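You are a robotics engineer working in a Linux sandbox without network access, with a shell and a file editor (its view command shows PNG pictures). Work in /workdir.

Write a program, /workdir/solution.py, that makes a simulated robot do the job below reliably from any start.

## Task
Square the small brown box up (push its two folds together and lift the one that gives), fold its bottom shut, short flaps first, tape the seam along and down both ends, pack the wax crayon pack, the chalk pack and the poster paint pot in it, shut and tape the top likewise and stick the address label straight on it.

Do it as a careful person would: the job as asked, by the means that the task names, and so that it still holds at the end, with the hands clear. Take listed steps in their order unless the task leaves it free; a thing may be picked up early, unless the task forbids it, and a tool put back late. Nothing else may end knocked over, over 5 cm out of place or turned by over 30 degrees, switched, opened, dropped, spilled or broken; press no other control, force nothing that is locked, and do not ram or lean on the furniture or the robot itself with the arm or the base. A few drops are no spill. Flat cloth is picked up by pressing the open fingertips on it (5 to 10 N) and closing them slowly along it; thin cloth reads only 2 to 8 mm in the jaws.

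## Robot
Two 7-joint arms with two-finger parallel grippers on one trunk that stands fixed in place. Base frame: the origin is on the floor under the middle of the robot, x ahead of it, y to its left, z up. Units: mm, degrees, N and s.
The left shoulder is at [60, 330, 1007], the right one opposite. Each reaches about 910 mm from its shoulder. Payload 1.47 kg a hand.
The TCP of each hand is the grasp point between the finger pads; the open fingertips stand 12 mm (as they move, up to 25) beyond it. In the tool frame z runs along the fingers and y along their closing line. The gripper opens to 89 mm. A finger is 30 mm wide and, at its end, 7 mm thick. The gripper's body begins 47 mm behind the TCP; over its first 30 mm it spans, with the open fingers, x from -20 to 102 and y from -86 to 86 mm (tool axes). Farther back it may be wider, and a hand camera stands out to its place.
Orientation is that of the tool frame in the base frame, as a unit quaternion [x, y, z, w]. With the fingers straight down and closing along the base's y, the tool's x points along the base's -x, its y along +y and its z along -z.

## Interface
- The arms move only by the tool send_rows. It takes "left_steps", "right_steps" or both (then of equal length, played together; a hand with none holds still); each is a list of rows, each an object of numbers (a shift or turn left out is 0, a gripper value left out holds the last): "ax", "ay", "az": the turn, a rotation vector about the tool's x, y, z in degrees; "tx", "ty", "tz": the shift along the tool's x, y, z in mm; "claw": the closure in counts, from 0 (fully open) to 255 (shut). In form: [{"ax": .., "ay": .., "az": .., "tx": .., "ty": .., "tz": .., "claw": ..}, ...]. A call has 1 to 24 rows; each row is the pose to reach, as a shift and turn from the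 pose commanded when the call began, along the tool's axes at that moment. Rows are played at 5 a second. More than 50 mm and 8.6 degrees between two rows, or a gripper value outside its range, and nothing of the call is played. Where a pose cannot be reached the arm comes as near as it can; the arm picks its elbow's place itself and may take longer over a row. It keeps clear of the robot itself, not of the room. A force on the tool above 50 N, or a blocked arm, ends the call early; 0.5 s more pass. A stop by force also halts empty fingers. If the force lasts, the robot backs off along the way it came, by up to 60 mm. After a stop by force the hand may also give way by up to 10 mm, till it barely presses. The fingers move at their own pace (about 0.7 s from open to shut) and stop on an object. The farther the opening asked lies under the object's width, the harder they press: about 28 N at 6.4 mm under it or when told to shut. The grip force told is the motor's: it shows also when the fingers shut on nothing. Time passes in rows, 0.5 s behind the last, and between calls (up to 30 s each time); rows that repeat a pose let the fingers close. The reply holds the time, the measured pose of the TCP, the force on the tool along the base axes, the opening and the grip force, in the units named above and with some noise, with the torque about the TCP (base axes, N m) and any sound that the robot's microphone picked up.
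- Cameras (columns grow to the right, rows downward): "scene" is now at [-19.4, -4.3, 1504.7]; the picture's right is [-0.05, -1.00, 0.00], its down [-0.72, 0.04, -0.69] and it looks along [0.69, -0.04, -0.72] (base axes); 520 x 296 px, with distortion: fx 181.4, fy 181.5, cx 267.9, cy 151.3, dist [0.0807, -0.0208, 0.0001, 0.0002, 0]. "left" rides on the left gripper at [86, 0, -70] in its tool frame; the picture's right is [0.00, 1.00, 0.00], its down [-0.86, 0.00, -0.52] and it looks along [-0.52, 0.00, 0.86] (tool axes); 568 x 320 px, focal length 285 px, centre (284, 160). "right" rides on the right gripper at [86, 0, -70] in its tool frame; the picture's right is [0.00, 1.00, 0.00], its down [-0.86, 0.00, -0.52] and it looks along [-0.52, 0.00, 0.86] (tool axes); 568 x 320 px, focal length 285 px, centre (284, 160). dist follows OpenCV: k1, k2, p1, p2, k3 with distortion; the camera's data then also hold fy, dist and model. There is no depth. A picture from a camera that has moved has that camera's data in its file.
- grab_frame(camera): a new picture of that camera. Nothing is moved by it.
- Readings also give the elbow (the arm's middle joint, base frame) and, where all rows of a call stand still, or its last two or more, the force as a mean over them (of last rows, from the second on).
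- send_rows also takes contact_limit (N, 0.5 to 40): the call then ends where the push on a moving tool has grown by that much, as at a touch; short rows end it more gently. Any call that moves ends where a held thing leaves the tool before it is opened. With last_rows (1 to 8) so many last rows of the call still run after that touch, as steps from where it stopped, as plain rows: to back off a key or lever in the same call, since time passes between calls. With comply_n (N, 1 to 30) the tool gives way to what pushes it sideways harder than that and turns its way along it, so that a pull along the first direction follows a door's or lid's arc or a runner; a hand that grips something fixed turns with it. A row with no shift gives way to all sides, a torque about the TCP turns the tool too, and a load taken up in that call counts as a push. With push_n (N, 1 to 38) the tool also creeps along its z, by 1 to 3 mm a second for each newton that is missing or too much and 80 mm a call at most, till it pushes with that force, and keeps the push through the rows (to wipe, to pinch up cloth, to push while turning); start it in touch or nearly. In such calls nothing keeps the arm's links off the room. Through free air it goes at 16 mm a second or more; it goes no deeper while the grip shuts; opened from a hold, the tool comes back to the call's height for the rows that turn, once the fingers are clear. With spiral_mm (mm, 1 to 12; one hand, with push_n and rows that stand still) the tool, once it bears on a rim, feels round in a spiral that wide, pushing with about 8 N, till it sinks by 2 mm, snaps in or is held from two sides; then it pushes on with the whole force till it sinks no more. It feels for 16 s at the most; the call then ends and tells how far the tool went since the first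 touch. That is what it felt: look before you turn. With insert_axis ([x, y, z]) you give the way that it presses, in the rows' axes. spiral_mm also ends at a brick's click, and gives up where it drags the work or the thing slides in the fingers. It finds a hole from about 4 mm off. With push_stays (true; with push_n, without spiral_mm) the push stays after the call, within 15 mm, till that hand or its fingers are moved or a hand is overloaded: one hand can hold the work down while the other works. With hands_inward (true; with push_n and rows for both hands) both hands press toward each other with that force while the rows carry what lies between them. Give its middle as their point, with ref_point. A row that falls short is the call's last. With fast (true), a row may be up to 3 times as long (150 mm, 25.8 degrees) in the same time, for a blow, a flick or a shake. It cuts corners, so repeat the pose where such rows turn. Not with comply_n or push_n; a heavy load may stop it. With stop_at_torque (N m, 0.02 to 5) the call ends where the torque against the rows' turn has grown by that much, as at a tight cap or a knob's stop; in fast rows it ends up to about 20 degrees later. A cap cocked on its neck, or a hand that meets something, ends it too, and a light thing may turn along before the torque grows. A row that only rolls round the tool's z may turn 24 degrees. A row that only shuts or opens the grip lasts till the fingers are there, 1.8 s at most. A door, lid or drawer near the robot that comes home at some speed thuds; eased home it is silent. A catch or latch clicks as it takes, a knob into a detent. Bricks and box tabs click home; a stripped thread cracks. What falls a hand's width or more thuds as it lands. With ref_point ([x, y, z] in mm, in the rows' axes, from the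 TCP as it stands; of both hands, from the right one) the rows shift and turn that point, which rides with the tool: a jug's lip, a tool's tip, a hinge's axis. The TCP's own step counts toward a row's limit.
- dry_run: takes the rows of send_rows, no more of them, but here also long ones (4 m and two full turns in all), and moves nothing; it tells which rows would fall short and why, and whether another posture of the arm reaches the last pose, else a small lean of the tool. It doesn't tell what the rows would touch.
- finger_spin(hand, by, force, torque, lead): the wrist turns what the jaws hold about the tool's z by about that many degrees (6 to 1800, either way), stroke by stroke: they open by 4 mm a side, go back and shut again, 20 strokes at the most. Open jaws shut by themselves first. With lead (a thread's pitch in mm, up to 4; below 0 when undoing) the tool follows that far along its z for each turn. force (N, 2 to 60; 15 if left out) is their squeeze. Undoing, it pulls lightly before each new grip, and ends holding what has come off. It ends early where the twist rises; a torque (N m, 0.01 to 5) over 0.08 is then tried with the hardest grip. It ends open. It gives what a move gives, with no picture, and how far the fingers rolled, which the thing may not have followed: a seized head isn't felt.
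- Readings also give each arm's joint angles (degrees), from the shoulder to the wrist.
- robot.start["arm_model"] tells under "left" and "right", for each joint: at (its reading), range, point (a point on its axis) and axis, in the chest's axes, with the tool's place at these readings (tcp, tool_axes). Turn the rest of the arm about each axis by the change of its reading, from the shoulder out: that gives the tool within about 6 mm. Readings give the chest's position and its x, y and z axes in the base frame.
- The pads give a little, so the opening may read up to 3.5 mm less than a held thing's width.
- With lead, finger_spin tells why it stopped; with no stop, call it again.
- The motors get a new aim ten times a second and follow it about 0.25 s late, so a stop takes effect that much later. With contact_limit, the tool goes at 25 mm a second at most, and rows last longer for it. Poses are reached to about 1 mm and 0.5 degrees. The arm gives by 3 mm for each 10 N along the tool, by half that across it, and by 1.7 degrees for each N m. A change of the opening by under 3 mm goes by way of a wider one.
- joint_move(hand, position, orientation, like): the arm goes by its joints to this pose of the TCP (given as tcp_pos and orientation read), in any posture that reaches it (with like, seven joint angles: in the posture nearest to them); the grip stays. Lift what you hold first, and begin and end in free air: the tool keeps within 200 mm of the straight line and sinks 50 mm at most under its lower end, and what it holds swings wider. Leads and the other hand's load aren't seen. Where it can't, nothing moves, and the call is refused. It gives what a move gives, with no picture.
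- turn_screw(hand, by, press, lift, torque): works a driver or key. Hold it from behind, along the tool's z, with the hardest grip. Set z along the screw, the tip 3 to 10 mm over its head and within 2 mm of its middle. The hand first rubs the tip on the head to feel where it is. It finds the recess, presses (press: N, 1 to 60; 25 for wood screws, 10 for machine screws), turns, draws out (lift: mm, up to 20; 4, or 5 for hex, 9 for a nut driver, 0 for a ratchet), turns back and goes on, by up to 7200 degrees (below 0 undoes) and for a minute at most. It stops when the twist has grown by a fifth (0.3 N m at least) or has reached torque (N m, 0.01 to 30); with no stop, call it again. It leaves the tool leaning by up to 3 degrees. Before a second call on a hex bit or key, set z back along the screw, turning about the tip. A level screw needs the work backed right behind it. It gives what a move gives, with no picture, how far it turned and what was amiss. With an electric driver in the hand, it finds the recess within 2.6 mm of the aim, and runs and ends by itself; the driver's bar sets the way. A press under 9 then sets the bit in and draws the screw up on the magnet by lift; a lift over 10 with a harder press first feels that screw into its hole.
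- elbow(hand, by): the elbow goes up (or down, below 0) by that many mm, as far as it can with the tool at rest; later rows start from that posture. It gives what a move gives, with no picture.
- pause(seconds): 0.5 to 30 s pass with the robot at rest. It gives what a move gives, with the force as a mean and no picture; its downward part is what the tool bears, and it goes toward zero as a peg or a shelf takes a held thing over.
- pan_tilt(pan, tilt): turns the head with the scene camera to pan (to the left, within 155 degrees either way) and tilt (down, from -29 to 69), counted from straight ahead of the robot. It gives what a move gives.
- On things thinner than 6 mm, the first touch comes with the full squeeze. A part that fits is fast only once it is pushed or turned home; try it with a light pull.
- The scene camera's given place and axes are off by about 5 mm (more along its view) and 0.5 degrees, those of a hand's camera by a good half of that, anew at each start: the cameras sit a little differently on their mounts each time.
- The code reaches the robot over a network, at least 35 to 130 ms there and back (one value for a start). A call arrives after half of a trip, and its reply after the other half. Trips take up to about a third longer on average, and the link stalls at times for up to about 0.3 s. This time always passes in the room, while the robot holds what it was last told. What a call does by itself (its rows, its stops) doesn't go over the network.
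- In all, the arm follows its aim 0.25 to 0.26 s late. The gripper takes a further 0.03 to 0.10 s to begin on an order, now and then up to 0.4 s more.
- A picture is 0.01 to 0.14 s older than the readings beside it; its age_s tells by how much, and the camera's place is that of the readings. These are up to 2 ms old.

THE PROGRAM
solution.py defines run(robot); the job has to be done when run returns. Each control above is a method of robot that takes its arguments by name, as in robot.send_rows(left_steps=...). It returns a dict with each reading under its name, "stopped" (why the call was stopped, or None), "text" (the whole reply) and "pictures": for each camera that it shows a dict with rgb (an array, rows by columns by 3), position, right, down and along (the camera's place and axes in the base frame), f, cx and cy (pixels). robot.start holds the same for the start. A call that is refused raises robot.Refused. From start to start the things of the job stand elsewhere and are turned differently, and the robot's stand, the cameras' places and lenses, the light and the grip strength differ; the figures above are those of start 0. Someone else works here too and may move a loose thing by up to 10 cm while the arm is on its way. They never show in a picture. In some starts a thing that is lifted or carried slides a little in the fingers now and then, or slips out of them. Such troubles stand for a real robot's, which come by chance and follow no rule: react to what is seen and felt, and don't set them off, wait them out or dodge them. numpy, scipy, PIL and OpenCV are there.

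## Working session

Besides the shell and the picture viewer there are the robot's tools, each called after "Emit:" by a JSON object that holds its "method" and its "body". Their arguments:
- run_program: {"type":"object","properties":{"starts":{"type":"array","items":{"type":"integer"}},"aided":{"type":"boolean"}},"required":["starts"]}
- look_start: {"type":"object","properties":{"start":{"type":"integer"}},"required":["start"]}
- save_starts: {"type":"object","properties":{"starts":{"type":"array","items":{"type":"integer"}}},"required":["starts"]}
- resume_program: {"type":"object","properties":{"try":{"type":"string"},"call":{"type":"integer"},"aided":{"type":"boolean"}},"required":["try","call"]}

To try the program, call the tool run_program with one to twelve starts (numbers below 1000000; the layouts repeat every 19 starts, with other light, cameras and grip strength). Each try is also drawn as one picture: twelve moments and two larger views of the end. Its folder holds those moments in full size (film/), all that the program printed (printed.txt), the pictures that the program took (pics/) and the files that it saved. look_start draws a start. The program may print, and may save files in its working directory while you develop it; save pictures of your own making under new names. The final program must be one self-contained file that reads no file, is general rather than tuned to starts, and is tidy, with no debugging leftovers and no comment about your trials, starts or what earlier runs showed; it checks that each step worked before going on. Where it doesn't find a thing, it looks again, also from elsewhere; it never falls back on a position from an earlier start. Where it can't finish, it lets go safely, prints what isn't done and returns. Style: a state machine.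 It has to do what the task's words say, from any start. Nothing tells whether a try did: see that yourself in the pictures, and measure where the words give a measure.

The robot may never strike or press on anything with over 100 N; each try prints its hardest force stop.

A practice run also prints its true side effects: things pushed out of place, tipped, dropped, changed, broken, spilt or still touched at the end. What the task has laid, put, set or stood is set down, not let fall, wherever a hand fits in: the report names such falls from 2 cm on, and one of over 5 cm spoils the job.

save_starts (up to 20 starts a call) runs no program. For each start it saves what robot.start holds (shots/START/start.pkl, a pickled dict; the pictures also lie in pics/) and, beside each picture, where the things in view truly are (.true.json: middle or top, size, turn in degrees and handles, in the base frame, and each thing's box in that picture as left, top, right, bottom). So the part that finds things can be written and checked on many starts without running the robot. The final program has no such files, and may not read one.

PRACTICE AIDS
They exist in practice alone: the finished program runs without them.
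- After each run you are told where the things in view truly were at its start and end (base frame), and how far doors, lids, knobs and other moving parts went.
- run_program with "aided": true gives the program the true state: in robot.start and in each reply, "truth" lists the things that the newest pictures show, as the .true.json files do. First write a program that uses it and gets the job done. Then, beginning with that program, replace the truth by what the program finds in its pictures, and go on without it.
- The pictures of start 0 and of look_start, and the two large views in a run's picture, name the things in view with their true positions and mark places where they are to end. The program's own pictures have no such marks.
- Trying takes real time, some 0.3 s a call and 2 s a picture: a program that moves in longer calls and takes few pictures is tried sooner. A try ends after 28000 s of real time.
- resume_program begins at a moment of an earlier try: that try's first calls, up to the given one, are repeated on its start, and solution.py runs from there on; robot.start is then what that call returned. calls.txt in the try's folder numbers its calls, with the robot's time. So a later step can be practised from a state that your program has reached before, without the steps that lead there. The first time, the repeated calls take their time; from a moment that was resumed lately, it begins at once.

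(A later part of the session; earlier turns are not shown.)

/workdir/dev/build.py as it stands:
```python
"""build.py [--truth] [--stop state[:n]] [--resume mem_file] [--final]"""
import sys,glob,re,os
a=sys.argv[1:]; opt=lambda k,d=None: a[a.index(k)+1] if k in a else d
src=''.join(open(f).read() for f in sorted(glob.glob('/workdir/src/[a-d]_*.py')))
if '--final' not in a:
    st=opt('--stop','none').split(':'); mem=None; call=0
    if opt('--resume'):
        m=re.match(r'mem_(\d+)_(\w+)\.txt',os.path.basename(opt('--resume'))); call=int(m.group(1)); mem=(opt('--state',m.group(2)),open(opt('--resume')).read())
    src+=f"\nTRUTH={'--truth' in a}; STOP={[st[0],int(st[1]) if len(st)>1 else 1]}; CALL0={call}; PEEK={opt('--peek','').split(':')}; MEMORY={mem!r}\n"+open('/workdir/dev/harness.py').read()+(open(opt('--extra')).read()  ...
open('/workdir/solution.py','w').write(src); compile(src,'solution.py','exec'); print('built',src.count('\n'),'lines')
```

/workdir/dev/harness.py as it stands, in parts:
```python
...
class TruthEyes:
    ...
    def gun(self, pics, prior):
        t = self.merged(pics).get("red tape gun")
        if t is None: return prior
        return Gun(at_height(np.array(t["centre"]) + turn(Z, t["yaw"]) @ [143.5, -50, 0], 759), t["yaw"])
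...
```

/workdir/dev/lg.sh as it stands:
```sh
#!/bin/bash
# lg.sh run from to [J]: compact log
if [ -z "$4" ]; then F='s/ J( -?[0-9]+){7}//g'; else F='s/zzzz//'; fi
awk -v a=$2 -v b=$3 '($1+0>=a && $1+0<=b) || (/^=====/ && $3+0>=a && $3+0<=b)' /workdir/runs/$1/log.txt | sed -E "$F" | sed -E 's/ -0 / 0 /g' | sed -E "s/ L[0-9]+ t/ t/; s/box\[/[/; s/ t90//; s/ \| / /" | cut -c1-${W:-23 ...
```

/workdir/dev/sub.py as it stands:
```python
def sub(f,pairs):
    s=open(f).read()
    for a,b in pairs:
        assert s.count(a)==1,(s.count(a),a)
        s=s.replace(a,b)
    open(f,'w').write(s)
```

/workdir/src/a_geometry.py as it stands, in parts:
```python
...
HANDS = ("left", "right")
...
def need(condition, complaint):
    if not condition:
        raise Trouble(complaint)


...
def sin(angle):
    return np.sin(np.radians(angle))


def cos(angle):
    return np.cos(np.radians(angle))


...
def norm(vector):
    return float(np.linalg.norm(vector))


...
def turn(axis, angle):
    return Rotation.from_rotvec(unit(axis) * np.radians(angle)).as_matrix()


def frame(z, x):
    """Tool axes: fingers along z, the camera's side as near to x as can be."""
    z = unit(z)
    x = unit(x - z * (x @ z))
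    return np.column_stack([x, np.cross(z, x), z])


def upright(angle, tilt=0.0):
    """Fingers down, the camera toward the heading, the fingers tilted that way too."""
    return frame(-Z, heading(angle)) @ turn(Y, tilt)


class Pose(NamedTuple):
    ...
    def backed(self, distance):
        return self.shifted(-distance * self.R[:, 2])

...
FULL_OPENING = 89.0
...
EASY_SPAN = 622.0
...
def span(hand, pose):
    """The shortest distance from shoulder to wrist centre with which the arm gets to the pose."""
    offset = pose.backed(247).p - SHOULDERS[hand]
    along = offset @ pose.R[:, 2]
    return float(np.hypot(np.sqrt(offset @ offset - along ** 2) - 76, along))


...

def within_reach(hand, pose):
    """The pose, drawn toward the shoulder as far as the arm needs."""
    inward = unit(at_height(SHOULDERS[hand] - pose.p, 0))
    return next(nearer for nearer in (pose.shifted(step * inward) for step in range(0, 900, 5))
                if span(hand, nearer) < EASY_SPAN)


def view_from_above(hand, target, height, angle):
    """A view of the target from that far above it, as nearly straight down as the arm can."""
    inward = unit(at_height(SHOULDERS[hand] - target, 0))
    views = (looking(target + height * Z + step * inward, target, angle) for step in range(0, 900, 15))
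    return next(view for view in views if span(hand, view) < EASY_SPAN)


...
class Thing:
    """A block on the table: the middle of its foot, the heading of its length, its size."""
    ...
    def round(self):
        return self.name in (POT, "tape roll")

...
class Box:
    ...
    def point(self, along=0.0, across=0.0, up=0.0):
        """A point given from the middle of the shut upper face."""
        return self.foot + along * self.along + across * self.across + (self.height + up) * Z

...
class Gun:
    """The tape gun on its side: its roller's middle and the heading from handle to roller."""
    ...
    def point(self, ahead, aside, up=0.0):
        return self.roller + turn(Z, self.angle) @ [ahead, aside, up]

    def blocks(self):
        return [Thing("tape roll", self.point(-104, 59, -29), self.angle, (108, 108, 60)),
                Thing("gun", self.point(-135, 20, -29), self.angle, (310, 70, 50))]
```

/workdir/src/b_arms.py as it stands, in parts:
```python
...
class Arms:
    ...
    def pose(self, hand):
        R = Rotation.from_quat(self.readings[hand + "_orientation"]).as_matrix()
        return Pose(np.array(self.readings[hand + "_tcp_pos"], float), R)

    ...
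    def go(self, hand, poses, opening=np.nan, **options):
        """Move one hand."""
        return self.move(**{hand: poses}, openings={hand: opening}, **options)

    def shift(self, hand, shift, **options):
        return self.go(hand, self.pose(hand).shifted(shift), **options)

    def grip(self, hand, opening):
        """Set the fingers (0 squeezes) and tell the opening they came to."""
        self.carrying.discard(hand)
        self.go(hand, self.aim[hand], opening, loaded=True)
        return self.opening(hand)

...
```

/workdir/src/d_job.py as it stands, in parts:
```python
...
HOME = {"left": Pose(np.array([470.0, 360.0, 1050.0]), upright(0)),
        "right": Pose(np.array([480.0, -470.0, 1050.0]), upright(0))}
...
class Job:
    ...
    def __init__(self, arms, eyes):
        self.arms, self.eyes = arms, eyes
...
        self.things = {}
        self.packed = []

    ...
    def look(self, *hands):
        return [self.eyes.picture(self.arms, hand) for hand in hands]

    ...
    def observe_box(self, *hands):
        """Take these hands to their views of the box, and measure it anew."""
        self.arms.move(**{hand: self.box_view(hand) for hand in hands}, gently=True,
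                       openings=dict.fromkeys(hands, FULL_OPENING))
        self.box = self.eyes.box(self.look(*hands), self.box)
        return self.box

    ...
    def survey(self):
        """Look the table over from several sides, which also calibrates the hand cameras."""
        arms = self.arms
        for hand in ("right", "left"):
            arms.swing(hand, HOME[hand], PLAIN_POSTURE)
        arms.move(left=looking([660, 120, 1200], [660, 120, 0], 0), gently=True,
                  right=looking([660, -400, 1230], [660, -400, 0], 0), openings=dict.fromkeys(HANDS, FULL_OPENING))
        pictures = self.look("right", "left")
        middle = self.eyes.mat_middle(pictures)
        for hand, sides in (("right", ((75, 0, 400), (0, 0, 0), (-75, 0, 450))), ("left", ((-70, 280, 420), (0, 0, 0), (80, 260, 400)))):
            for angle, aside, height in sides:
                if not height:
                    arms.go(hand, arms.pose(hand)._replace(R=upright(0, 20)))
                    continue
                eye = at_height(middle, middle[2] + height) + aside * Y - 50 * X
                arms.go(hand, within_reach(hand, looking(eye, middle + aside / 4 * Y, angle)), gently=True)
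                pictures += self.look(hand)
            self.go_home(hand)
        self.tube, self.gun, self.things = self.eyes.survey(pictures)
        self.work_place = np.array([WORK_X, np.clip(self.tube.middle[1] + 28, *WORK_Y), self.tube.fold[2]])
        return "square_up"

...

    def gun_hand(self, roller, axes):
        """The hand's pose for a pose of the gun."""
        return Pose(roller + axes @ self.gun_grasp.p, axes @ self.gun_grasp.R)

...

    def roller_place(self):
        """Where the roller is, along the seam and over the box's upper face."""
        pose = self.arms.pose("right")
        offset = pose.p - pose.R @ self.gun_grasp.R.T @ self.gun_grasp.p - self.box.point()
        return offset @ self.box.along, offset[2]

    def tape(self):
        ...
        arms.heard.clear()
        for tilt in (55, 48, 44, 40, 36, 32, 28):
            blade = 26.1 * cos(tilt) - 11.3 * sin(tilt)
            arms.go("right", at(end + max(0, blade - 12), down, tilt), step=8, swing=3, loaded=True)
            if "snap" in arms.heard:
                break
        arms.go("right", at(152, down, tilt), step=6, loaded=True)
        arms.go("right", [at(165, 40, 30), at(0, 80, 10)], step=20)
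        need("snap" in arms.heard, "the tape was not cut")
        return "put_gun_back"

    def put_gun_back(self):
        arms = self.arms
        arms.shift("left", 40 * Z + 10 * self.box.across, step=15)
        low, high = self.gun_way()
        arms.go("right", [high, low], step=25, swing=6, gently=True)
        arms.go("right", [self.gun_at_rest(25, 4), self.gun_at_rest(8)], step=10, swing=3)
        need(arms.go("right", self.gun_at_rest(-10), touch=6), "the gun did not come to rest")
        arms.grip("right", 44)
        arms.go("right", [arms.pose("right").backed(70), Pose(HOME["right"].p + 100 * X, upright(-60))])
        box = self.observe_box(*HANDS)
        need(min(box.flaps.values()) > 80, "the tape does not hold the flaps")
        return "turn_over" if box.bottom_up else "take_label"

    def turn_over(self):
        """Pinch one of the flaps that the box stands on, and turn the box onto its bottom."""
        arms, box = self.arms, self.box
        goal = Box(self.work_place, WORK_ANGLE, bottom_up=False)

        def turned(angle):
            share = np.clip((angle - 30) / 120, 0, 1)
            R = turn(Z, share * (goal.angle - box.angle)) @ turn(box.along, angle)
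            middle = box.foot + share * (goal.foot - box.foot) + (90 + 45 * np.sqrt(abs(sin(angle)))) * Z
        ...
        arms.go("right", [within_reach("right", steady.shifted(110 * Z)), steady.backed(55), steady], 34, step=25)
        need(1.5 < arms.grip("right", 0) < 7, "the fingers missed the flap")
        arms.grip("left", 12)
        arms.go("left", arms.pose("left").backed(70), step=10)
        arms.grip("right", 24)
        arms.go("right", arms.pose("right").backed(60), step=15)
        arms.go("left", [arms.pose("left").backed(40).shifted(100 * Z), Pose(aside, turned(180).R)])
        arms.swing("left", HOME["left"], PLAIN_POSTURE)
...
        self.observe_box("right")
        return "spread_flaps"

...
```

View /workdir/m.png

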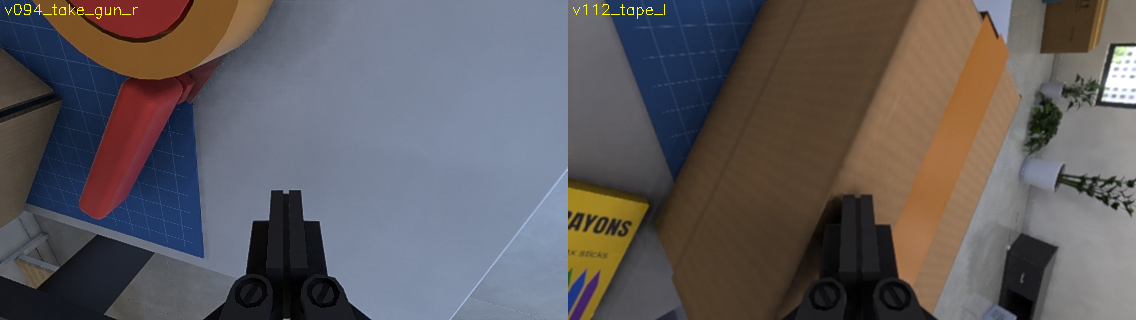

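```bash
cd /workdir && python - <<'E'
import sys,re; sys.path.insert(0,'dev')
from sub import sub
s=open('src/d_job.py').read()
a=s.index("    def gun_hand(self"); b=s.index("    def roller_place(self")
s=s[:a]+'''    # ---- taping

    def gun_on_box(self, along, up, tilt):
        """The hand's pose for the roller's middle over the seam, the gun tilted forward."""
        box = self.box
        ahead = -Z * cos(tilt) - box.along * sin(tilt)
        axes = np.column_stack([ahead, np.cross(ahead, box.across), -box.across])
        return Pose(box.point(along, 0, up) + axes @ self.gun_grasp.p, axes @ self.gun_grasp.R)

    def gun_aloft(self):
        """The hand's pose for the gun hanging in free air beside the box."""
        return Gun(np.zeros(3), -20).hand(self.gun_grasp, roll=70)._replace(p=np.array([600.0, -450.0, 1040.0]))

    def take_gun(self):
        """Take the tape gun by the front of its handle, the fingers tilted if it lies far off."""
        arms = self.arms
        view = view_from_above("right", self.gun.point(-130, 30), 320, self.gun.angle)
        arms.go("right", [Pose(HOME["right"].p + 100 * X, upright(-60)), view], FULL_OPENING, gently=True)
        for final in (False, True):
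            self.gun = self.eyes.gun(self.look("right"), self.gun)
            tilt = max(gun.tilt_needed() for gun in (self.gun, self.gun_home)[:1 + self.taped])
            self.gun_grasp = Gun.grasp(tilt)
            grasp = self.gun.hand(self.gun_grasp)
            if not final:
                arms.go("right", within_reach("right", grasp.backed(110)), gently=True)
        arms.go("right", grasp.backed(55), 44)
        need(not arms.go("right", grasp, touch=10), "the fingers came down on the gun")
        need(18 < arms.grip("right", 0) < 26, "the fingers missed the gun's handle")
        arms.carrying.add("right")
        arms.go("right", self.gun.hand(self.gun_grasp, 25, 4), step=10, swing=3)
        if self.taped or tilt > 10:
            return "lay_gun"
        arms.go("right", within_reach("right", self.gun.hand(self.gun_grasp, 70, 15)), step=10, swing=3)
        arms.go("right", self.gun_aloft(), step=25, swing=6, gently=True)
        return "tape"

'''+s[b:]
a=s.index("    def put_gun_back(self"); b=s.index("    def turn_over(self")
s=s[:a]+'''    def lay_gun(self):
        """Lay the gun in its place or, if that takes another grasp, as near to it as this one reaches."""
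        arms, grasp = self.arms, self.gun_grasp
        spot = self.gun_home.hand(grasp if self.taped else Gun.grasp(0), 25)
        self.gun = replace(self.gun_home, roller=self.gun_home.roller + within_reach("right", spot, 8 * (not self.taped)).p - spot.p)
        if arms.pose("right").p[2] > 900:
            arms.go("right", [self.gun_aloft(), within_reach("right", self.gun.hand(grasp, 70, 15))],
                    step=25, swing=6, gently=True)
        arms.go("right", [self.gun.hand(grasp, 25, 4), self.gun.hand(grasp, 8)], step=10, swing=3)
        need(arms.go("right", self.gun.hand(grasp, -10), touch=6), "the gun did not come to rest")
        arms.grip("right", 44)
        arms.go("right", arms.pose("right").backed(70))
        astray = norm(self.gun.roller - self.gun_home.roller) > 25
        if not self.taped or astray and not self.box.bottom_up:
            return "take_gun"
        arms.go("right", Pose(HOME["right"].p + 100 * X, upright(-60)))
        return "check_tape"

    def check_tape(self):
        box = self.observe_box(*HANDS)
        need(min(box.flaps.values()) > 80, "the tape does not hold the flaps")
        return "turn_over" if box.bottom_up else "take_label"

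'''+s[b:]
open('src/d_job.py','w').write(s)
sub('src/d_job.py',[
("""        need("snap" in arms.heard, "the tape was not cut")
        return "put_gun_back"
""","""        need("snap" in arms.heard, "the tape was not cut")
        arms.shift("left", 50 * Z + 10 * box.across, step=15)
        self.taped = True
        return "lay_gun"
"""),
("""        self.tube, self.gun, self.things = self.eyes.survey(pictures)
""","""        self.tube, self.gun, self.things = self.eyes.survey(pictures)
        self.gun_home = self.gun
"""),
("self.tube = self.box = self.gun = self.gun_grasp = self.grasp = self.work_place = None","self.tube = self.box = self.gun = self.gun_home = self.gun_grasp = self.grasp = self.work_place = None\n        self.taped = False"),
("""        self.box = replace(goal, flaps={**goal.flaps, "near": 17.0})
""","""        self.box, self.taped = replace(goal, flaps={**goal.flaps, "near": 17.0}), False
"""),
])
sub('src/a_geometry.py',[
("""    def blocks(self):
        return [Thing("tape roll\"""","""    @staticmethod
    def grasp(tilt):
        \"\"\"The hand's pose on the handle, in the gun's own frame.\"\"\"
        return Pose(np.array([-178, 33, 1 + min(tilt, 20) / 6]), upright(0, tilt))

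    def hand(self, grasp, up=0.0, roll=0.0):
        \"\"\"The pose of the hand that holds the gun lifted from here and rolled about its length.\"\"\"
        return Pose(self.point(*grasp.p) + up * Z, turn(Z, self.angle) @ turn(X, roll) @ grasp.R)

    def tilt_needed(self):
        return next((tilt for tilt in (0, 10, 20, 30) if span("right", self.hand(self.grasp(tilt), 25)) < EASY_SPAN), 40)

    def blocks(self):
        return [Thing("tape roll\""""),
("def within_reach(hand, pose):","def within_reach(hand, pose, spare=0.0):"),
("if span(hand, nearer) < EASY_SPAN)","if span(hand, nearer) < EASY_SPAN - spare)"),
])
sub('dev/harness.py',[('"put_gun_back"','"lay_gun", "check_tape"')])
E
python dev/build.py --truth
```

```text
built 1202 lines
```

Emit:
{"method": "run_program", "body": {"starts": [0,9,1], "aided": true}}

```text
start 0: the program ran to its end; ended at 709 s after 303 calls; force stops 0; side effects: parcel gun is still touched; picture: runs/043_start0/film.png
truly, at the start (base frame, mm): small brown box middle [693.0, -188.0, 734.0], turned -94.0 degrees; wax crayon pack middle [578.0, 16.0, 741.0], turned -89.0 degrees; small brown box inside top [649.0, -185.0, 810.0], turned -94.0 degrees; chalk pack middle [627.0, 155.0, 748.0], turned 70.0 degrees; poster paint pot middle [742.0, 216.0, 758.0], turned -159.0 degrees; address label middle [848.0, 35.0, 805.0], turned -92.0 degrees; small brown box front bottom flap middle [605.0, -181.0, 734.0], turned to 0.0 degrees (shut 90.0, open 0.0); small brown box left bottom flap middle [611.0, -147.0, 740.0], turned to 0.0 degrees (shut 90.0, open 0.0); small brown box back bottom flap middle [593.0, -331.0, 743.0], turned to 0.0 degrees (shut 90.0, open 0.0); small brown box right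 bottom flap middle [594.0, -366.0, 736.0], turned to -0.0 degrees (shut 90.0, open 0.0); small brown box left wall middle [696.0, -153.0, 740.0], turned to 2.0 degrees (shut 90.0, open 0.0); small brown box back wall middle [682.0, -338.0, 743.0], turned to 178.0 degrees (shut 90.0, open 0.0); small brown box left top flap middle [781.0, -160.0, 740.0], turned to 0.0 degrees (shut 90.0, open 0.0); small brown box front top flap middle [782.0, -195.0, 734.0], turned to 0.0 degrees (shut 90.0, open 0.0); small brown box back top flap middle [770.0, -345.0, 743.0], turned to 0.0 degrees (shut 90.0, open 0.0)
truly, at the end (base frame, mm): small brown box middle [666.0, -167.0, 784.0], turned -33.0 degrees; red tape gun middle [676.0, -264.0, 985.0], turned 148.0 degrees; small brown box left top flap middle [559.0, -191.0, 831.0], turned to 90.0 degrees (shut 90.0, open 0.0); small brown box front top flap middle [645.0, -199.0, 835.0], turned to 90.3 degrees (shut 90.0, open 0.0); small brown box left wall middle [528.0, -169.0, 784.0], turned to 92.4 degrees (shut 90.0, open 0.0); small brown box back top flap middle [598.0, -261.0, 835.0], turned to 90.3 degrees (shut 90.0, open 0.0); small brown box back wall middle [577.0, -293.0, 784.0], turned to 87.6 degrees (shut 90.0, open 0.0); label feeder middle [849.0, 35.0, 767.0], turned -92.0 degrees; box leaflet middle [1044.0, -317.0, 863.0], turned -94.0 degrees
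truly, parts that move: small brown box front bottom flap turns from 90 (shut) to 0 (open) degrees: 0 at the start, -1.5 to 90.3 on the way, 90 at the end; small brown box left bottom flap turns from 90 (shut) to 0 (open) degrees: 0 at the start, 0 to 96 on the way, 89.7 at the end; small brown box back bottom flap turns from 90 (shut) to 0 (open) degrees: 0 at the start, -1.5 to 90.3 on the way, 90 at the end; small brown box right bottom flap turns from 90 (shut) to 0 (open) degrees: -0 at the start, -0 to 95.9 on the way, 89.7 at the end; small brown box left wall turns from 90 (shut) to 0 (open) degrees: 2 at the start, 2 to 132.8 on the way, 92.4 at the end; small brown box back wall turns from 90 (shut) to 0 (open) degrees: 178 at the start, 47.2 to 178 on the way, 87.6 at the end; small brown box left top flap turns from 90 (shut) to 0 (open) degrees: 0 at the start, 0 to 97.3 on the way, 90 at the end; small brown box front top flap turns from 90 (shut) to 0 (open) degrees: 0 at the start, -27.1 to 90.3 on the way, 90.3 at the end
FAIL tape call 301 [794] Trouble('a pose was out of reach')

start 9: the program ran to its end; ended at 371 s after 155 calls; force stops 0; side effects: parcel left top is still touched; parcel front top is still touched; picture: runs/043_start9/film.png
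truly, at the start (base frame, mm): wax crayon pack middle [599.0, -77.0, 741.0], turned -131.0 degrees; small brown box inside top [599.0, -285.0, 810.0], turned -103.0 degrees; chalk pack middle [576.0, 17.0, 748.0], turned -90.0 degrees; poster paint pot middle [671.0, 133.0, 758.0], turned 75.0 degrees; address label middle [847.0, -72.0, 805.0], turned -122.0 degrees; small brown box back bottom flap middle [522.0, -421.0, 743.0], turned to 0.0 degrees (shut 90.0, open 0.0); small brown box back wall middle [608.0, -441.0, 743.0], turned to 178.0 degrees (shut 90.0, open 0.0); small brown box front bottom flap middle [556.0, -275.0, 734.0], turned to 0.0 degrees (shut 90.0, open 0.0); small brown box left bottom flap middle [568.0, -242.0, 740.0], turned to 0.0 degrees (shut 90.0, open 0.0); small brown box back top flap middle [695.0, -462.0, 743.0], turned to 0.0 degrees (shut 90.0, open 0.0); small brown box left wall middle [651.0, -261.0, 740.0], turned to 2.0 degrees (shut 90.0, open 0.0); small brown box front top flap middle [729.0, -316.0, 734.0], turned to 0.0 degrees (shut 90.0, open 0.0); small brown box left top flap middle [734.0, -281.0, 740.0], turned to 0.0 degrees (shut 90.0, open 0.0)
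truly, at the end (base frame, mm): small brown box middle [606.0, -283.0, 930.0], turned -39.0 degrees; wax crayon pack middle [599.0, -77.0, 741.0], turned -131.0 degrees; small brown box inside top [661.0, -214.0, 921.0], turned -39.0 degrees; chalk pack middle [576.0, 17.0, 748.0], turned -90.0 degrees; poster paint pot middle [671.0, 133.0, 758.0], turned 75.0 degrees; address label middle [847.0, -72.0, 805.0], turned -122.0 degrees; small brown box left top flap middle [544.0, -211.0, 821.0], turned to 34.7 degrees (shut 90.0, open 0.0); small brown box front top flap middle [573.0, -323.0, 857.0], turned to 0.5 degrees (shut 90.0, open 0.0); small brown box left wall middle [556.0, -162.0, 885.0], turned to 92.3 degrees (shut 90.0, open 0.0); small brown box left bottom flap middle [603.0, -164.0, 922.0], turned to 89.9 degrees (shut 90.0, open 0.0); small brown box back top flap middle [647.0, -222.0, 768.0], turned to 0.1 degrees (shut 90.0, open 0.0); small brown box front bottom flap middle [644.0, -236.0, 949.0], turned to 90.2 degrees (shut 90.0, open 0.0); small brown box back wall middle [679.0, -182.0, 840.0], turned to 87.7 degrees (shut 90.0, open 0.0); small brown box back bottom flap middle [678.0, -183.0, 904.0], turned to 90.2 degrees (shut 90.0, open 0.0); small brown box right top flap middle [698.0, -341.0, 816.0], turned to 0.0 degrees (shut 90.0, open 0.0); small brown box right wall middle [730.0, -303.0, 885.0], turned to 92.3 degrees (shut 90.0, open 0.0)
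truly, parts that move: small brown box back bottom flap turns from 90 (shut) to 0 (open) degrees: 0 at the start, -1.8 to 90.3 on the way, 90.2 at the end; small brown box back wall turns from 90 (shut) to 0 (open) degrees: 178 at the start, 46.9 to 178 on the way, 87.7 at the end; small brown box front bottom flap turns from 90 (shut) to 0 (open) degrees: 0 at the start, -1.5 to 90.3 on the way, 90.2 at the end; small brown box left bottom flap turns from 90 (shut) to 0 (open) degrees: 0 at the start, 0 to 97.9 on the way, 89.9 at the end; small brown box back top flap turns from 90 (shut) to 0 (open) degrees: 0 at the start, 0 to 3.9 on the way, 0.1 at the end; small brown box left wall turns from 90 (shut) to 0 (open) degrees: 2 at the start, 2 to 133.1 on the way, 92.3 at the end; small brown box front top flap turns from 90 (shut) to 0 (open) degrees: 0 at the start, -1.8 to 1.8 on the way, 0.5 at the end; small brown box left top flap turns from 90 (shut) to 0 (open) degrees: 0 at the start, 0 to 34.8 on the way, 34.7 at the end
FAIL turn_over call 153 [873] Trouble('a pose was out of reach')

start 1: the program ran to its end; ended at 306 s after 124 calls; force stops 0; side effects: parcel gun is still touched; picture: runs/043_start1/film.png
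truly, at the start (base frame, mm): small brown box middle [656.0, -293.0, 734.0], turned -93.0 degrees; wax crayon pack middle [592.0, -68.0, 741.0], turned 75.0 degrees; small brown box inside top [612.0, -290.0, 810.0], turned -93.0 degrees; chalk pack middle [578.0, 50.0, 748.0], turned -8.0 degrees; poster paint pot middle [554.0, 138.0, 758.0], turned -7.0 degrees; address label middle [806.0, -21.0, 805.0], turned -72.0 degrees; small brown box back bottom flap middle [560.0, -438.0, 743.0], turned to 0.0 degrees (shut 90.0, open 0.0); small brown box front bottom flap middle [568.0, -288.0, 734.0], turned to 0.0 degrees (shut 90.0, open 0.0); small brown box left bottom flap middle [574.0, -253.0, 740.0], turned to 0.0 degrees (shut 90.0, open 0.0); small brown box back wall middle [648.0, -443.0, 743.0], turned to 178.0 degrees (shut 90.0, open 0.0); small brown box left wall middle [658.0, -258.0, 740.0], turned to 2.0 degrees (shut 90.0, open 0.0); small brown box back top flap middle [737.0, -447.0, 743.0], turned to 0.0 degrees (shut 90.0, open 0.0); small brown box front top flap middle [745.0, -298.0, 734.0], turned to 0.0 degrees (shut 90.0, open 0.0); small brown box left top flap middle [743.0, -262.0, 740.0], turned to 0.0 degrees (shut 90.0, open 0.0); red tape gun middle [703.0, -668.0, 759.0], turned 11.0 degrees; label feeder middle [807.0, -21.0, 767.0], turned -72.0 degrees
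truly, at the end (base frame, mm): small brown box middle [575.0, -310.0, 858.0], turned -42.0 degrees; wax crayon pack middle [592.0, -68.0, 741.0], turned 75.0 degrees; small brown box inside top [626.0, -253.0, 903.0], turned -42.0 degrees; chalk pack middle [578.0, 50.0, 748.0], turned -8.0 degrees; poster paint pot middle [554.0, 138.0, 758.0], turned -7.0 degrees; address label middle [806.0, -21.0, 805.0], turned -72.0 degrees; red tape gun middle [646.0, -483.0, 1022.0], turned -12.0 degrees; small brown box back bottom flap middle [647.0, -220.0, 909.0], turned to 90.3 degrees (shut 90.0, open 0.0); small brown box left bottom flap middle [570.0, -200.0, 905.0], turned to 90.0 degrees (shut 90.0, open 0.0); small brown box back wall middle [673.0, -192.0, 858.0], turned to 87.7 degrees (shut 90.0, open 0.0); small brown box front bottom flap middle [600.0, -281.0, 909.0], turned to 90.2 degrees (shut 90.0, open 0.0); small brown box right bottom flap middle [677.0, -301.0, 905.0], turned to 90.0 degrees (shut 90.0, open 0.0); small brown box left wall middle [541.0, -176.0, 858.0], turned to 92.3 degrees (shut 90.0, open 0.0); small brown box back top flap middle [672.0, -192.0, 770.0], turned to 1.7 degrees (shut 90.0, open 0.0); small brown box right wall middle [707.0, -326.0, 858.0], turned to 92.3 degrees (shut 90.0, open 0.0); small brown box left top flap middle [541.0, -176.0, 774.0], turned to -0.0 degrees (shut 90.0, open 0.0)
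truly, parts that move: small brown box back bottom flap turns from 90 (shut) to 0 (open) degrees: 0 at the start, -2 to 90.3 on the way, 90.3 at the end; small brown box front bottom flap turns from 90 (shut) to 0 (open) degrees: 0 at the start, -1.5 to 90.3 on the way, 90.2 at the end; small brown box left bottom flap turns from 90 (shut) to 0 (open) degrees: 0 at the start, 0 to 96.9 on the way, 90 at the end; small brown box back wall turns from 90 (shut) to 0 (open) degrees: 178 at the start, 47.2 to 178 on the way, 87.7 at the end; small brown box left wall turns from 90 (shut) to 0 (open) degrees: 2 at the start, 2 to 132.8 on the way, 92.3 at the end; small brown box back top flap turns from 90 (shut) to 0 (open) degrees: 0 at the start, 0 to 2.1 on the way, 1.7 at the end; small brown box front top flap turns from 90 (shut) to 0 (open) degrees: 0 at the start, -0.5 to 1.3 on the way, 0.8 at the end; small brown box left top flap turns from 90 (shut) to 0 (open) degrees: 0 at the start, 0 to 0 on the way, -0 at the end
FAIL lay_gun call 122 [823] Trouble('a pose was out of reach')
```

```bash
cd /workdir && S='s/ (bb|fb|lb|rb|rw|lt|rt|ft|bt)=9[0-9]//g; s/\|\([lr] F[^)]*\)//; s/right hand out of reach, approached as far as the arm can://; s/left hand out of reach, approached as far as the arm can://'; echo S0; W=300 dev/lg.sh 043_start0 284 301 J| grep -v LOOK| sed -E "$S"; echo S9; W=300 dev/lg.sh 043_start9 143 153 J| grep -v LOOK | sed -E "$S"; echo S1; W=300 dev/lg.sh 043_start1 92 122 J| grep -v "|l " | sed -E "$S" | sed -n '1,3p;6p;10,13p;16p;19,30p'
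```

```text
S0
284 t668 |r 675 -564 870 F 0 -1 1 w89 J -45 50 40 70 -31 71 -12  [666 -167 784] y-33
286 t669 |r 679 -564 814 F 0 0 -1 w44 J -45 55 39 71 -34 66 -10  [666 -167 784] y-33
287 t672 |r 678 -564 760 F 0 -1 -1 w44 J -44 59 36 72 -36 60 -9  [666 -167 784] y-33
288 t673 |r 678 -565 760 F 0 -0 0 w22 J -44 59 36 72 -36 60 -9  [666 -167 784] y-33
289 t675 |r 678 -563 785 F 0 0 -5 w22 J -45 58 38 69 -32 65 -13  [666 -167 784] y-33
290 t676 |r 679 -565 829 F 0 0 -3 w22 J -46 62 42 56 -23 79 -20  [666 -167 784] y-33
291 t680 |r 600 -450 1040 F 0 0 -4 w22 J -89 50 75 98 24 69 -10  [666 -167 784] y-33
===== tape 291
292 t686 |r 762 -322 1048 F 0 0 -4 w22 J -60 56 66 90 58 45 56  [666 -167 784] y-33
293 t688 |r 806 -350 942 F 0 0 -5 w22 J -48 69 54 72 54 52 74  [666 -167 784] y-33
294 t690 |r 791 -342 944 F 0 0 -4 w22 J -52 68 57 79 55 49 71  [666 -167 784] y-33 TOUCH
295 t696 |r 760 -320 1024 F 0 1 -3 w22 J -59 56 64 90 60 46 67  [666 -167 784] y-33
296 t697 |r 744 -310 1028 F 0 0 -4 w22 J -62 54 66 95 62 44 61  [666 -167 784] y-33
297 t698 |r 743 -310 1022 F 0 0 -2 w22 J -62 55 66 96 62 44 61  [666 -167 784] y-33 heard: rip TOUCH
298 t702 |r 663 -257 1022 F 1 0 2 w22 J -75 48 77 117 75 39 48  [666 -167 784] y-33 heard: rip, rip, rip
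299 t704 |l 533 -175 869 F 0 0 0 w53 J -106 -40 154 114 17 -23 9 [666 -167 784] y-33 STOP stopped in row 2 (left hand): the held thing left the tool; the commanded pose is now the measured one
300 t705 |l 535 -176 891 F 0 -1 -1 w50 J -104 -38 153 114 17 -22 9  [666 -167 784] y-33
301 t709 |l 588 -107 904 F 0 0 0 w0 J -131 -62 126 59 -90 -66 176  [666 -167 784] y-33  row 9 (row 9: joint 7 at its end (1 is at the shoulder); short by 23.0 mm and 0.0 degrees)
S9
143 t347 |l 430 59 1039 F -1 0 0 w89 J 75 -21 -36 168 7 -44 -16 [581 -311 858] y-39 bt=2
144 t351 |l 430 60 1000 F 0 -0 1 w89 J 49 -22 -16 164 173 52 -2 [581 -311 858] y-39 bt=2
145 t354 |r 634 -256 926 F 0 0 0 w89 J -25 28 40 93 -20 66 149 [581 -311 858] y-39 bt=2
146 t356 |r 636 -254 922 F -4 0 22 w90 J -25 29 40 93 -20 65 149 [582 -309 858] y-39 bt=4 ft=-2
147 t357 |r 635 -256 922 F -1 3 21 w90 J -25 28 40 94 -19 65 149 [581 -310 858] y-39 bt=3
148 t362 |l 468 -220 750 F 0 0 1 w25 J 176 -100 -117 106 153 71 -66  [581 -311 858] y-39 bt=2
149 t364 |l 498 -245 752 F -5 3 0 w25 J 175 -114 -106 96 146 59 -76  [582 -312 858] y-39 bt=1 lt=35
150 t365 |l 500 -245 751 F -1 2 -1 w4 J 175 -114 -106 95 146 59 -76  [582 -312 858] y-39 bt=1 lt=35
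151 t366 |r 632 -259 936 F 0 -0 0 w89 J -25 27 40 93 -18 67 148 [585 -313 859] y-39 lt=35
152 t368 |r 540 -509 1051 F 0 0 -1 w89 J -58 8 41 95 -5 78 63 [584 -314 859] y-39 lt=35
153 t371 |l 484 -264 842 F -1 1 0 w4 J 175 -116 -96 102 154 60 -55 [606 -283 930] y-39 t126 lt=35  row 9 (row 9: joint 1, 2 at its end (1 is at the shoulder); short by 11.0 mm and 5.0 degrees)
S1
92 t228 |r 673 -692 786 F 1 1 -4 w22 J -52 64 35 58 -25 61 -34  [572 -310 858] y-42
93 t230 |r 641 -672 831 F 0 0 -4 w22 J -58 61 42 59 -19 72 -36  [572 -310 858] y-42
94 t234 |r 601 -450 1040 F 0 1 -4 w22 J -96 41 77 109 36 58 -18  [572 -310 858] y-42
96 t243 |r 782 -399 1015 F 0 0 -4 w22 J -55 52 54 83 56 46 83  [572 -310 858] y-42
100 t252 |r 729 -350 1096 F 0 1 -2 w22 J -67 34 65 100 66 42 74  [572 -310 858] y-42 heard: rip TOUCH
101 t256 |r 658 -286 1096 F 1 -1 7 w22 J -87 21 83 118 84 43 63  [572 -310 858] y-42 heard: rip, rip, rip
107 t270 |r 538 -180 1096 F 1 0 4 w22 J -119 33 134 141 115 20 9  [572 -310 858] y-42 heard: rip, rip, rip
108 t274 |r 455 -106 1060 F 0 -1 1 w22 J -135 34 160 155 156 26 -42  [572 -310 858] y-42 heard: rip, rip
111 t283 |r 412 -68 981 F -3 2 -4 w22 J -118 28 149 166 174 47 -80  [574 -311 858] y-42
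114 t288 |r 435 -88 977 F -2 2 -3 w22 J -117 27 141 163 165 43 -62  [574 -311 858] y-42
115 t289 |r 448 -99 993 F -2 2 -4 w22 J -116 31 137 160 160 36 -53  [574 -311 858] y-42
116 t290 |r 456 -106 1001 F -2 2 -5 w22 J -116 31 137 158 158 34 -48  [574 -311 858] y-42
117 t291 |r 462 -112 1007 F -3 4 -4 w22 J -114 33 134 156 154 30 -43  [574 -311 858] y-42 heard: snap
118 t292 |r 442 -94 1008 F -1 0 -4 w22 J -115 34 139 159 162 31 -48  [574 -311 858] y-42
119 t297 |r 622 -254 1172 F 0 -1 -5 w22 J -72 67 114 98 140 -30 -32  [574 -311 858] y-42
===== lay_gun 120
121 t304 |r 600 -450 1040 F 0 0 -4 w22 J -59 96 132 63 122 -82 -144 [575 -310 858] y-42
122 t305 |r 606 -484 1008 F 1 0 -4 w22 J -46 85 128 27 120 -96 -167 [575 -310 858] y-42  row 6 (row 6: joint 6 at its end (1 is at the shoulder); short by 15.0 mm and 3.0 degrees)
```

```bash
cd /workdir && cat dev/kin.py dev/mock.py | cut -c1-220
```

```text
import numpy as np, pickle
from scipy.spatial.transform import Rotation as Rot
def rodr(a,t):
    K=np.array([[0,-a[2],a[1]],[a[2],0,-a[0]],[-a[1],a[0],0]]); return np.eye(3)+np.sin(t)*K+(1-np.cos(t))*K@K
class Kin:
    def __init__(s,m,chest=(0,0,1007.)):
        s.at=np.array(m['at']); s.rng=np.array(m['range']); s.pt=np.array(m['point'])+chest; s.ax=np.array(m['axis']); s.ax/=np.linalg.norm(s.ax,axis=1)[:,None]
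        s.tcp=np.array(m['tcp'])+chest; s.R=np.array(m['tool_axes']).T
    def fk(s,q,full=False):
        R=np.eye(3); t=np.zeros(3); P=[];A=[]
        for i in range(7):
            P.append(R@s.pt[i]+t); A.append(R@s.ax[i])
            Ri=rodr(s.ax[i],np.radians(q[i]-s.at[i])); t=t+R@(s.pt[i]-Ri@s.pt[i]); R=R@Ri
        p=R@s.tcp+t
        if full: return p,R@s.R,np.array(P),np.array(A)
        return p,R@s.R
    def ik(s,p,R,q,it=60):
        q=np.array(q,float)
        for k in range(it):
            p1,R1,P,A=s.fk(q,True)
            e=np.r_[p-p1,200*Rot.from_matrix(R@R1.T).as_rotvec()]
            if np.linalg.norm(e)<.3: break
            J=np.vstack([np.cross(A,p1-P).T,200*A.T])
            free=np.ones(7,bool)
            for _ in range(2):
                Jf=J*free; dq=np.degrees(Jf.T@np.linalg.solve(Jf@Jf.T+100*np.eye(6),e)); dq*=min(1,20/np.abs(dq).max())
                free&=~(((q+dq)<s.rng[:,0]+2)|((q+dq)>s.rng[:,1]-2))
            q=np.clip(q+dq,s.rng[:,0]+2,s.rng[:,1]-2)
        return q,np.linalg.norm(e)
def load(i=16):
    st=pickle.load(open(f'/workdir/shots/{i}/start.pkl','rb'))
    return {h:Kin(st['arm_model'][h]) for h in('left','right')}
if __name__=='__main__':
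    np.set_printoptions(precision=1,suppress=True,linewidth=150)
    K=load()
    for h,k in K.items():
        p,R,P,A=k.fk(np.zeros(7),True); print(h,p,R,P,A,sep='\n')
    print(K['right'].fk([78.3, -34.5, -44.4, 119.7, -23.4, 86.7, -139.2]))
import sys,glob,pickle,numpy as np
sys.path.insert(0,'/workdir/dev')
from scipy.spatial.transform import Rotation as Rot
from scipy.spatial import cKDTree
from kin import Kin
import tab
src=''.join(open(f).read() for f in sorted(glob.glob('/workdir/src/[a-d]_*.py')))
import types; M=types.ModuleType('sol'); sys.modules['sol']=M; exec(compile(src,'sol','exec'),M.__dict__)
M.need=lambda c,m:None
class S: state=''; job=None; notes={}
def line():
    f=sys._getframe()
    while f and f.f_code.co_name!=S.state: f=f.f_back
    return f.f_lineno if f else 0
def note(kind,val,bad,extra=''):
    if bad:
        k=(S.state,kind); 
        if k not in S.notes or bad>S.notes[k][0]: S.notes[k]=(bad,round(val),line(),extra)
class Mock:
    class Refused(Exception): pass
    def __init__(s,i):
        s.start=pickle.load(open(f'/workdir/shots/{i}/start.pkl','rb')); s.K={h:Kin(s.start['arm_model'][h]) for h in M.HANDS}
        s.q={h:np.array(s.start[h+'_joint angles']) for h in M.HANDS}; s.w=dict(left=89.,right=89.)
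        s.P={h:M.Pose(np.array(s.start[h+'_tcp_pos']),Rot.from_quat(s.start[h+'_orientation']).as_matrix()) for h in M.HANDS}; s.t=0; s.n=0
    def reply(s):
        r=dict(stopped=None,text='',clock=s.t); s.n+=1
        for h in M.HANDS: r.update({h+'_tcp_pos':s.P[h].p,h+'_orientation':Rot.from_matrix(s.P[h].R).as_quat(),h+'_gripper_width':s.w[h],h+'_contact_force':np.zeros(3)})
        return r
    def check(s,hs):
        pts={h:M.hand_points(round(s.w[h]))@s.P[h].R.T+s.P[h].p for h in M.HANDS}
        d=cKDTree(pts['left']).query(pts['right'])[0].min(); note('hands',d,max(0,22-d))
        for h in hs:
            sp=M.span(h,s.P[h]); note(h[0]+' span',sp,max(0,sp-632,150-sp))
            q,e=s.K[h].ik(*s.P[h],s.q[h],8); 
            if e<1:
                q2=q+np.clip(.15*(np.array([0,0,0,0,0,0,0])),-1,1)
            s.q[h]=q; note(h[0]+' ik',e,max(0,e-2),q.round().astype(int).tolist())
            if S.job.gun and S.state!='survey':
                for t in S.job.obstacles():
                    if t.name=='box' or (t.name in('gun','tape roll') and 'gun' in S.state) or (S.state in('fetch','pass_on','pack') and t.name==M.GOODS[min(2,len(S.job.packed))]) or (t.name==M.LABEL and 'label' in S.sta
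                    d=t.distance(pts[h]); note(h[0]+' '+t.name,d,max(0,10-d))
            on=pts[h][pts[h][:,0]>490]
            if len(on) and S.state not in('square_up',): z=on[:,2].min()-730; note(h[0]+' table',z,max(0,-z))
    def send_rows(s,left_steps=None,right_steps=None,**kw):
        st={h:v for h,v in zip(M.HANDS,(left_steps,right_steps)) if v}; P0=dict(s.P); n=len(next(iter(st.values()))); assert n<=24
        for i in range(n):
            for h,rows in st.items():
                r=rows[i]; new=M.Pose(P0[h].p+P0[h].R@[r['tx'],r['ty'],r['tz']],P0[h].R@Rot.from_rotvec([r['ax'],r['ay'],r['az']],degrees=True).as_matrix())
                assert M.norm(new.p-s.P[h].p)<50 and M.norm(new.turn_to(s.P[h]))<8.6,(S.state,line())
                s.t+=max(.2,M.norm(new.p-s.P[h].p)/25*('contact_limit' in kw))/len(st); s.P[h]=new
                if 'claw' in r: s.w[h]=89*(1-r['claw']/255)
            s.check(st)
        s.t+=.6; return s.reply()
    def joint_move(s,hand,position,orientation,like):
        s.P[hand]=M.Pose(np.array(position),Rot.from_quat(orientation).as_matrix()); s.q[hand],e=s.K[hand].ik(*s.P[hand],like,300); s.t+=4; s.check([hand]); return s.reply()
    def pause(s,seconds): return s.reply()
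class E:
    mat_front=510.
    def __init__(s,i):
        s.T=tab.truth(i)
        if i==16: s.T={**tab.truth(10),**s.T}
    def picture(s,arms,hand): s.n=getattr(s,'n',0)+1
    def mat_middle(s,p): return s.survey(0)[0].middle
    def survey(s,p):
        T=s.T; t=T['small brown box']; g=T['red tape gun']
        return (M.Tube(M.at_height(np.array(t['centre'])-112*M.heading(t['yaw']),732),t['yaw']+90),M.Gun(M.at_height(np.array(g['centre'])+M.turn(M.Z,g['yaw'])@[143.5,-50,0],759),g['yaw']),
          {n:M.Thing(n,M.at_height(T[n]['centre'],805 if n==M.LABEL else 730),M.wrap(T[n]['yaw']+90,180),M.SIZES[n]) for n in M.SIZES})
    tube=gun=thing=box=lambda s,p,prior:prior
for i in map(int,sys.argv[1:]):
    r=Mock(i); S.notes={}; job=S.job=M.Job(M.Arms(r),E(i)); state='survey'; seq=[]
    while state:
        S.state=state; seq.append(state)
        try: state=getattr(job,state)()
        except Exception as e:
            import traceback; print(traceback.format_exc()[-600:]); break
    print('==',i,'t',round(r.t),'calls',r.n,'pics',job.eyes.n,'relays',seq.count('pass_on'),'tilt',round(np.degrees(np.arcsin(job.gun_grasp.R[0,2]))) if job.gun_grasp else None)
    for k,v in S.notes.items(): print('  ',*k,*v[1:])
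```

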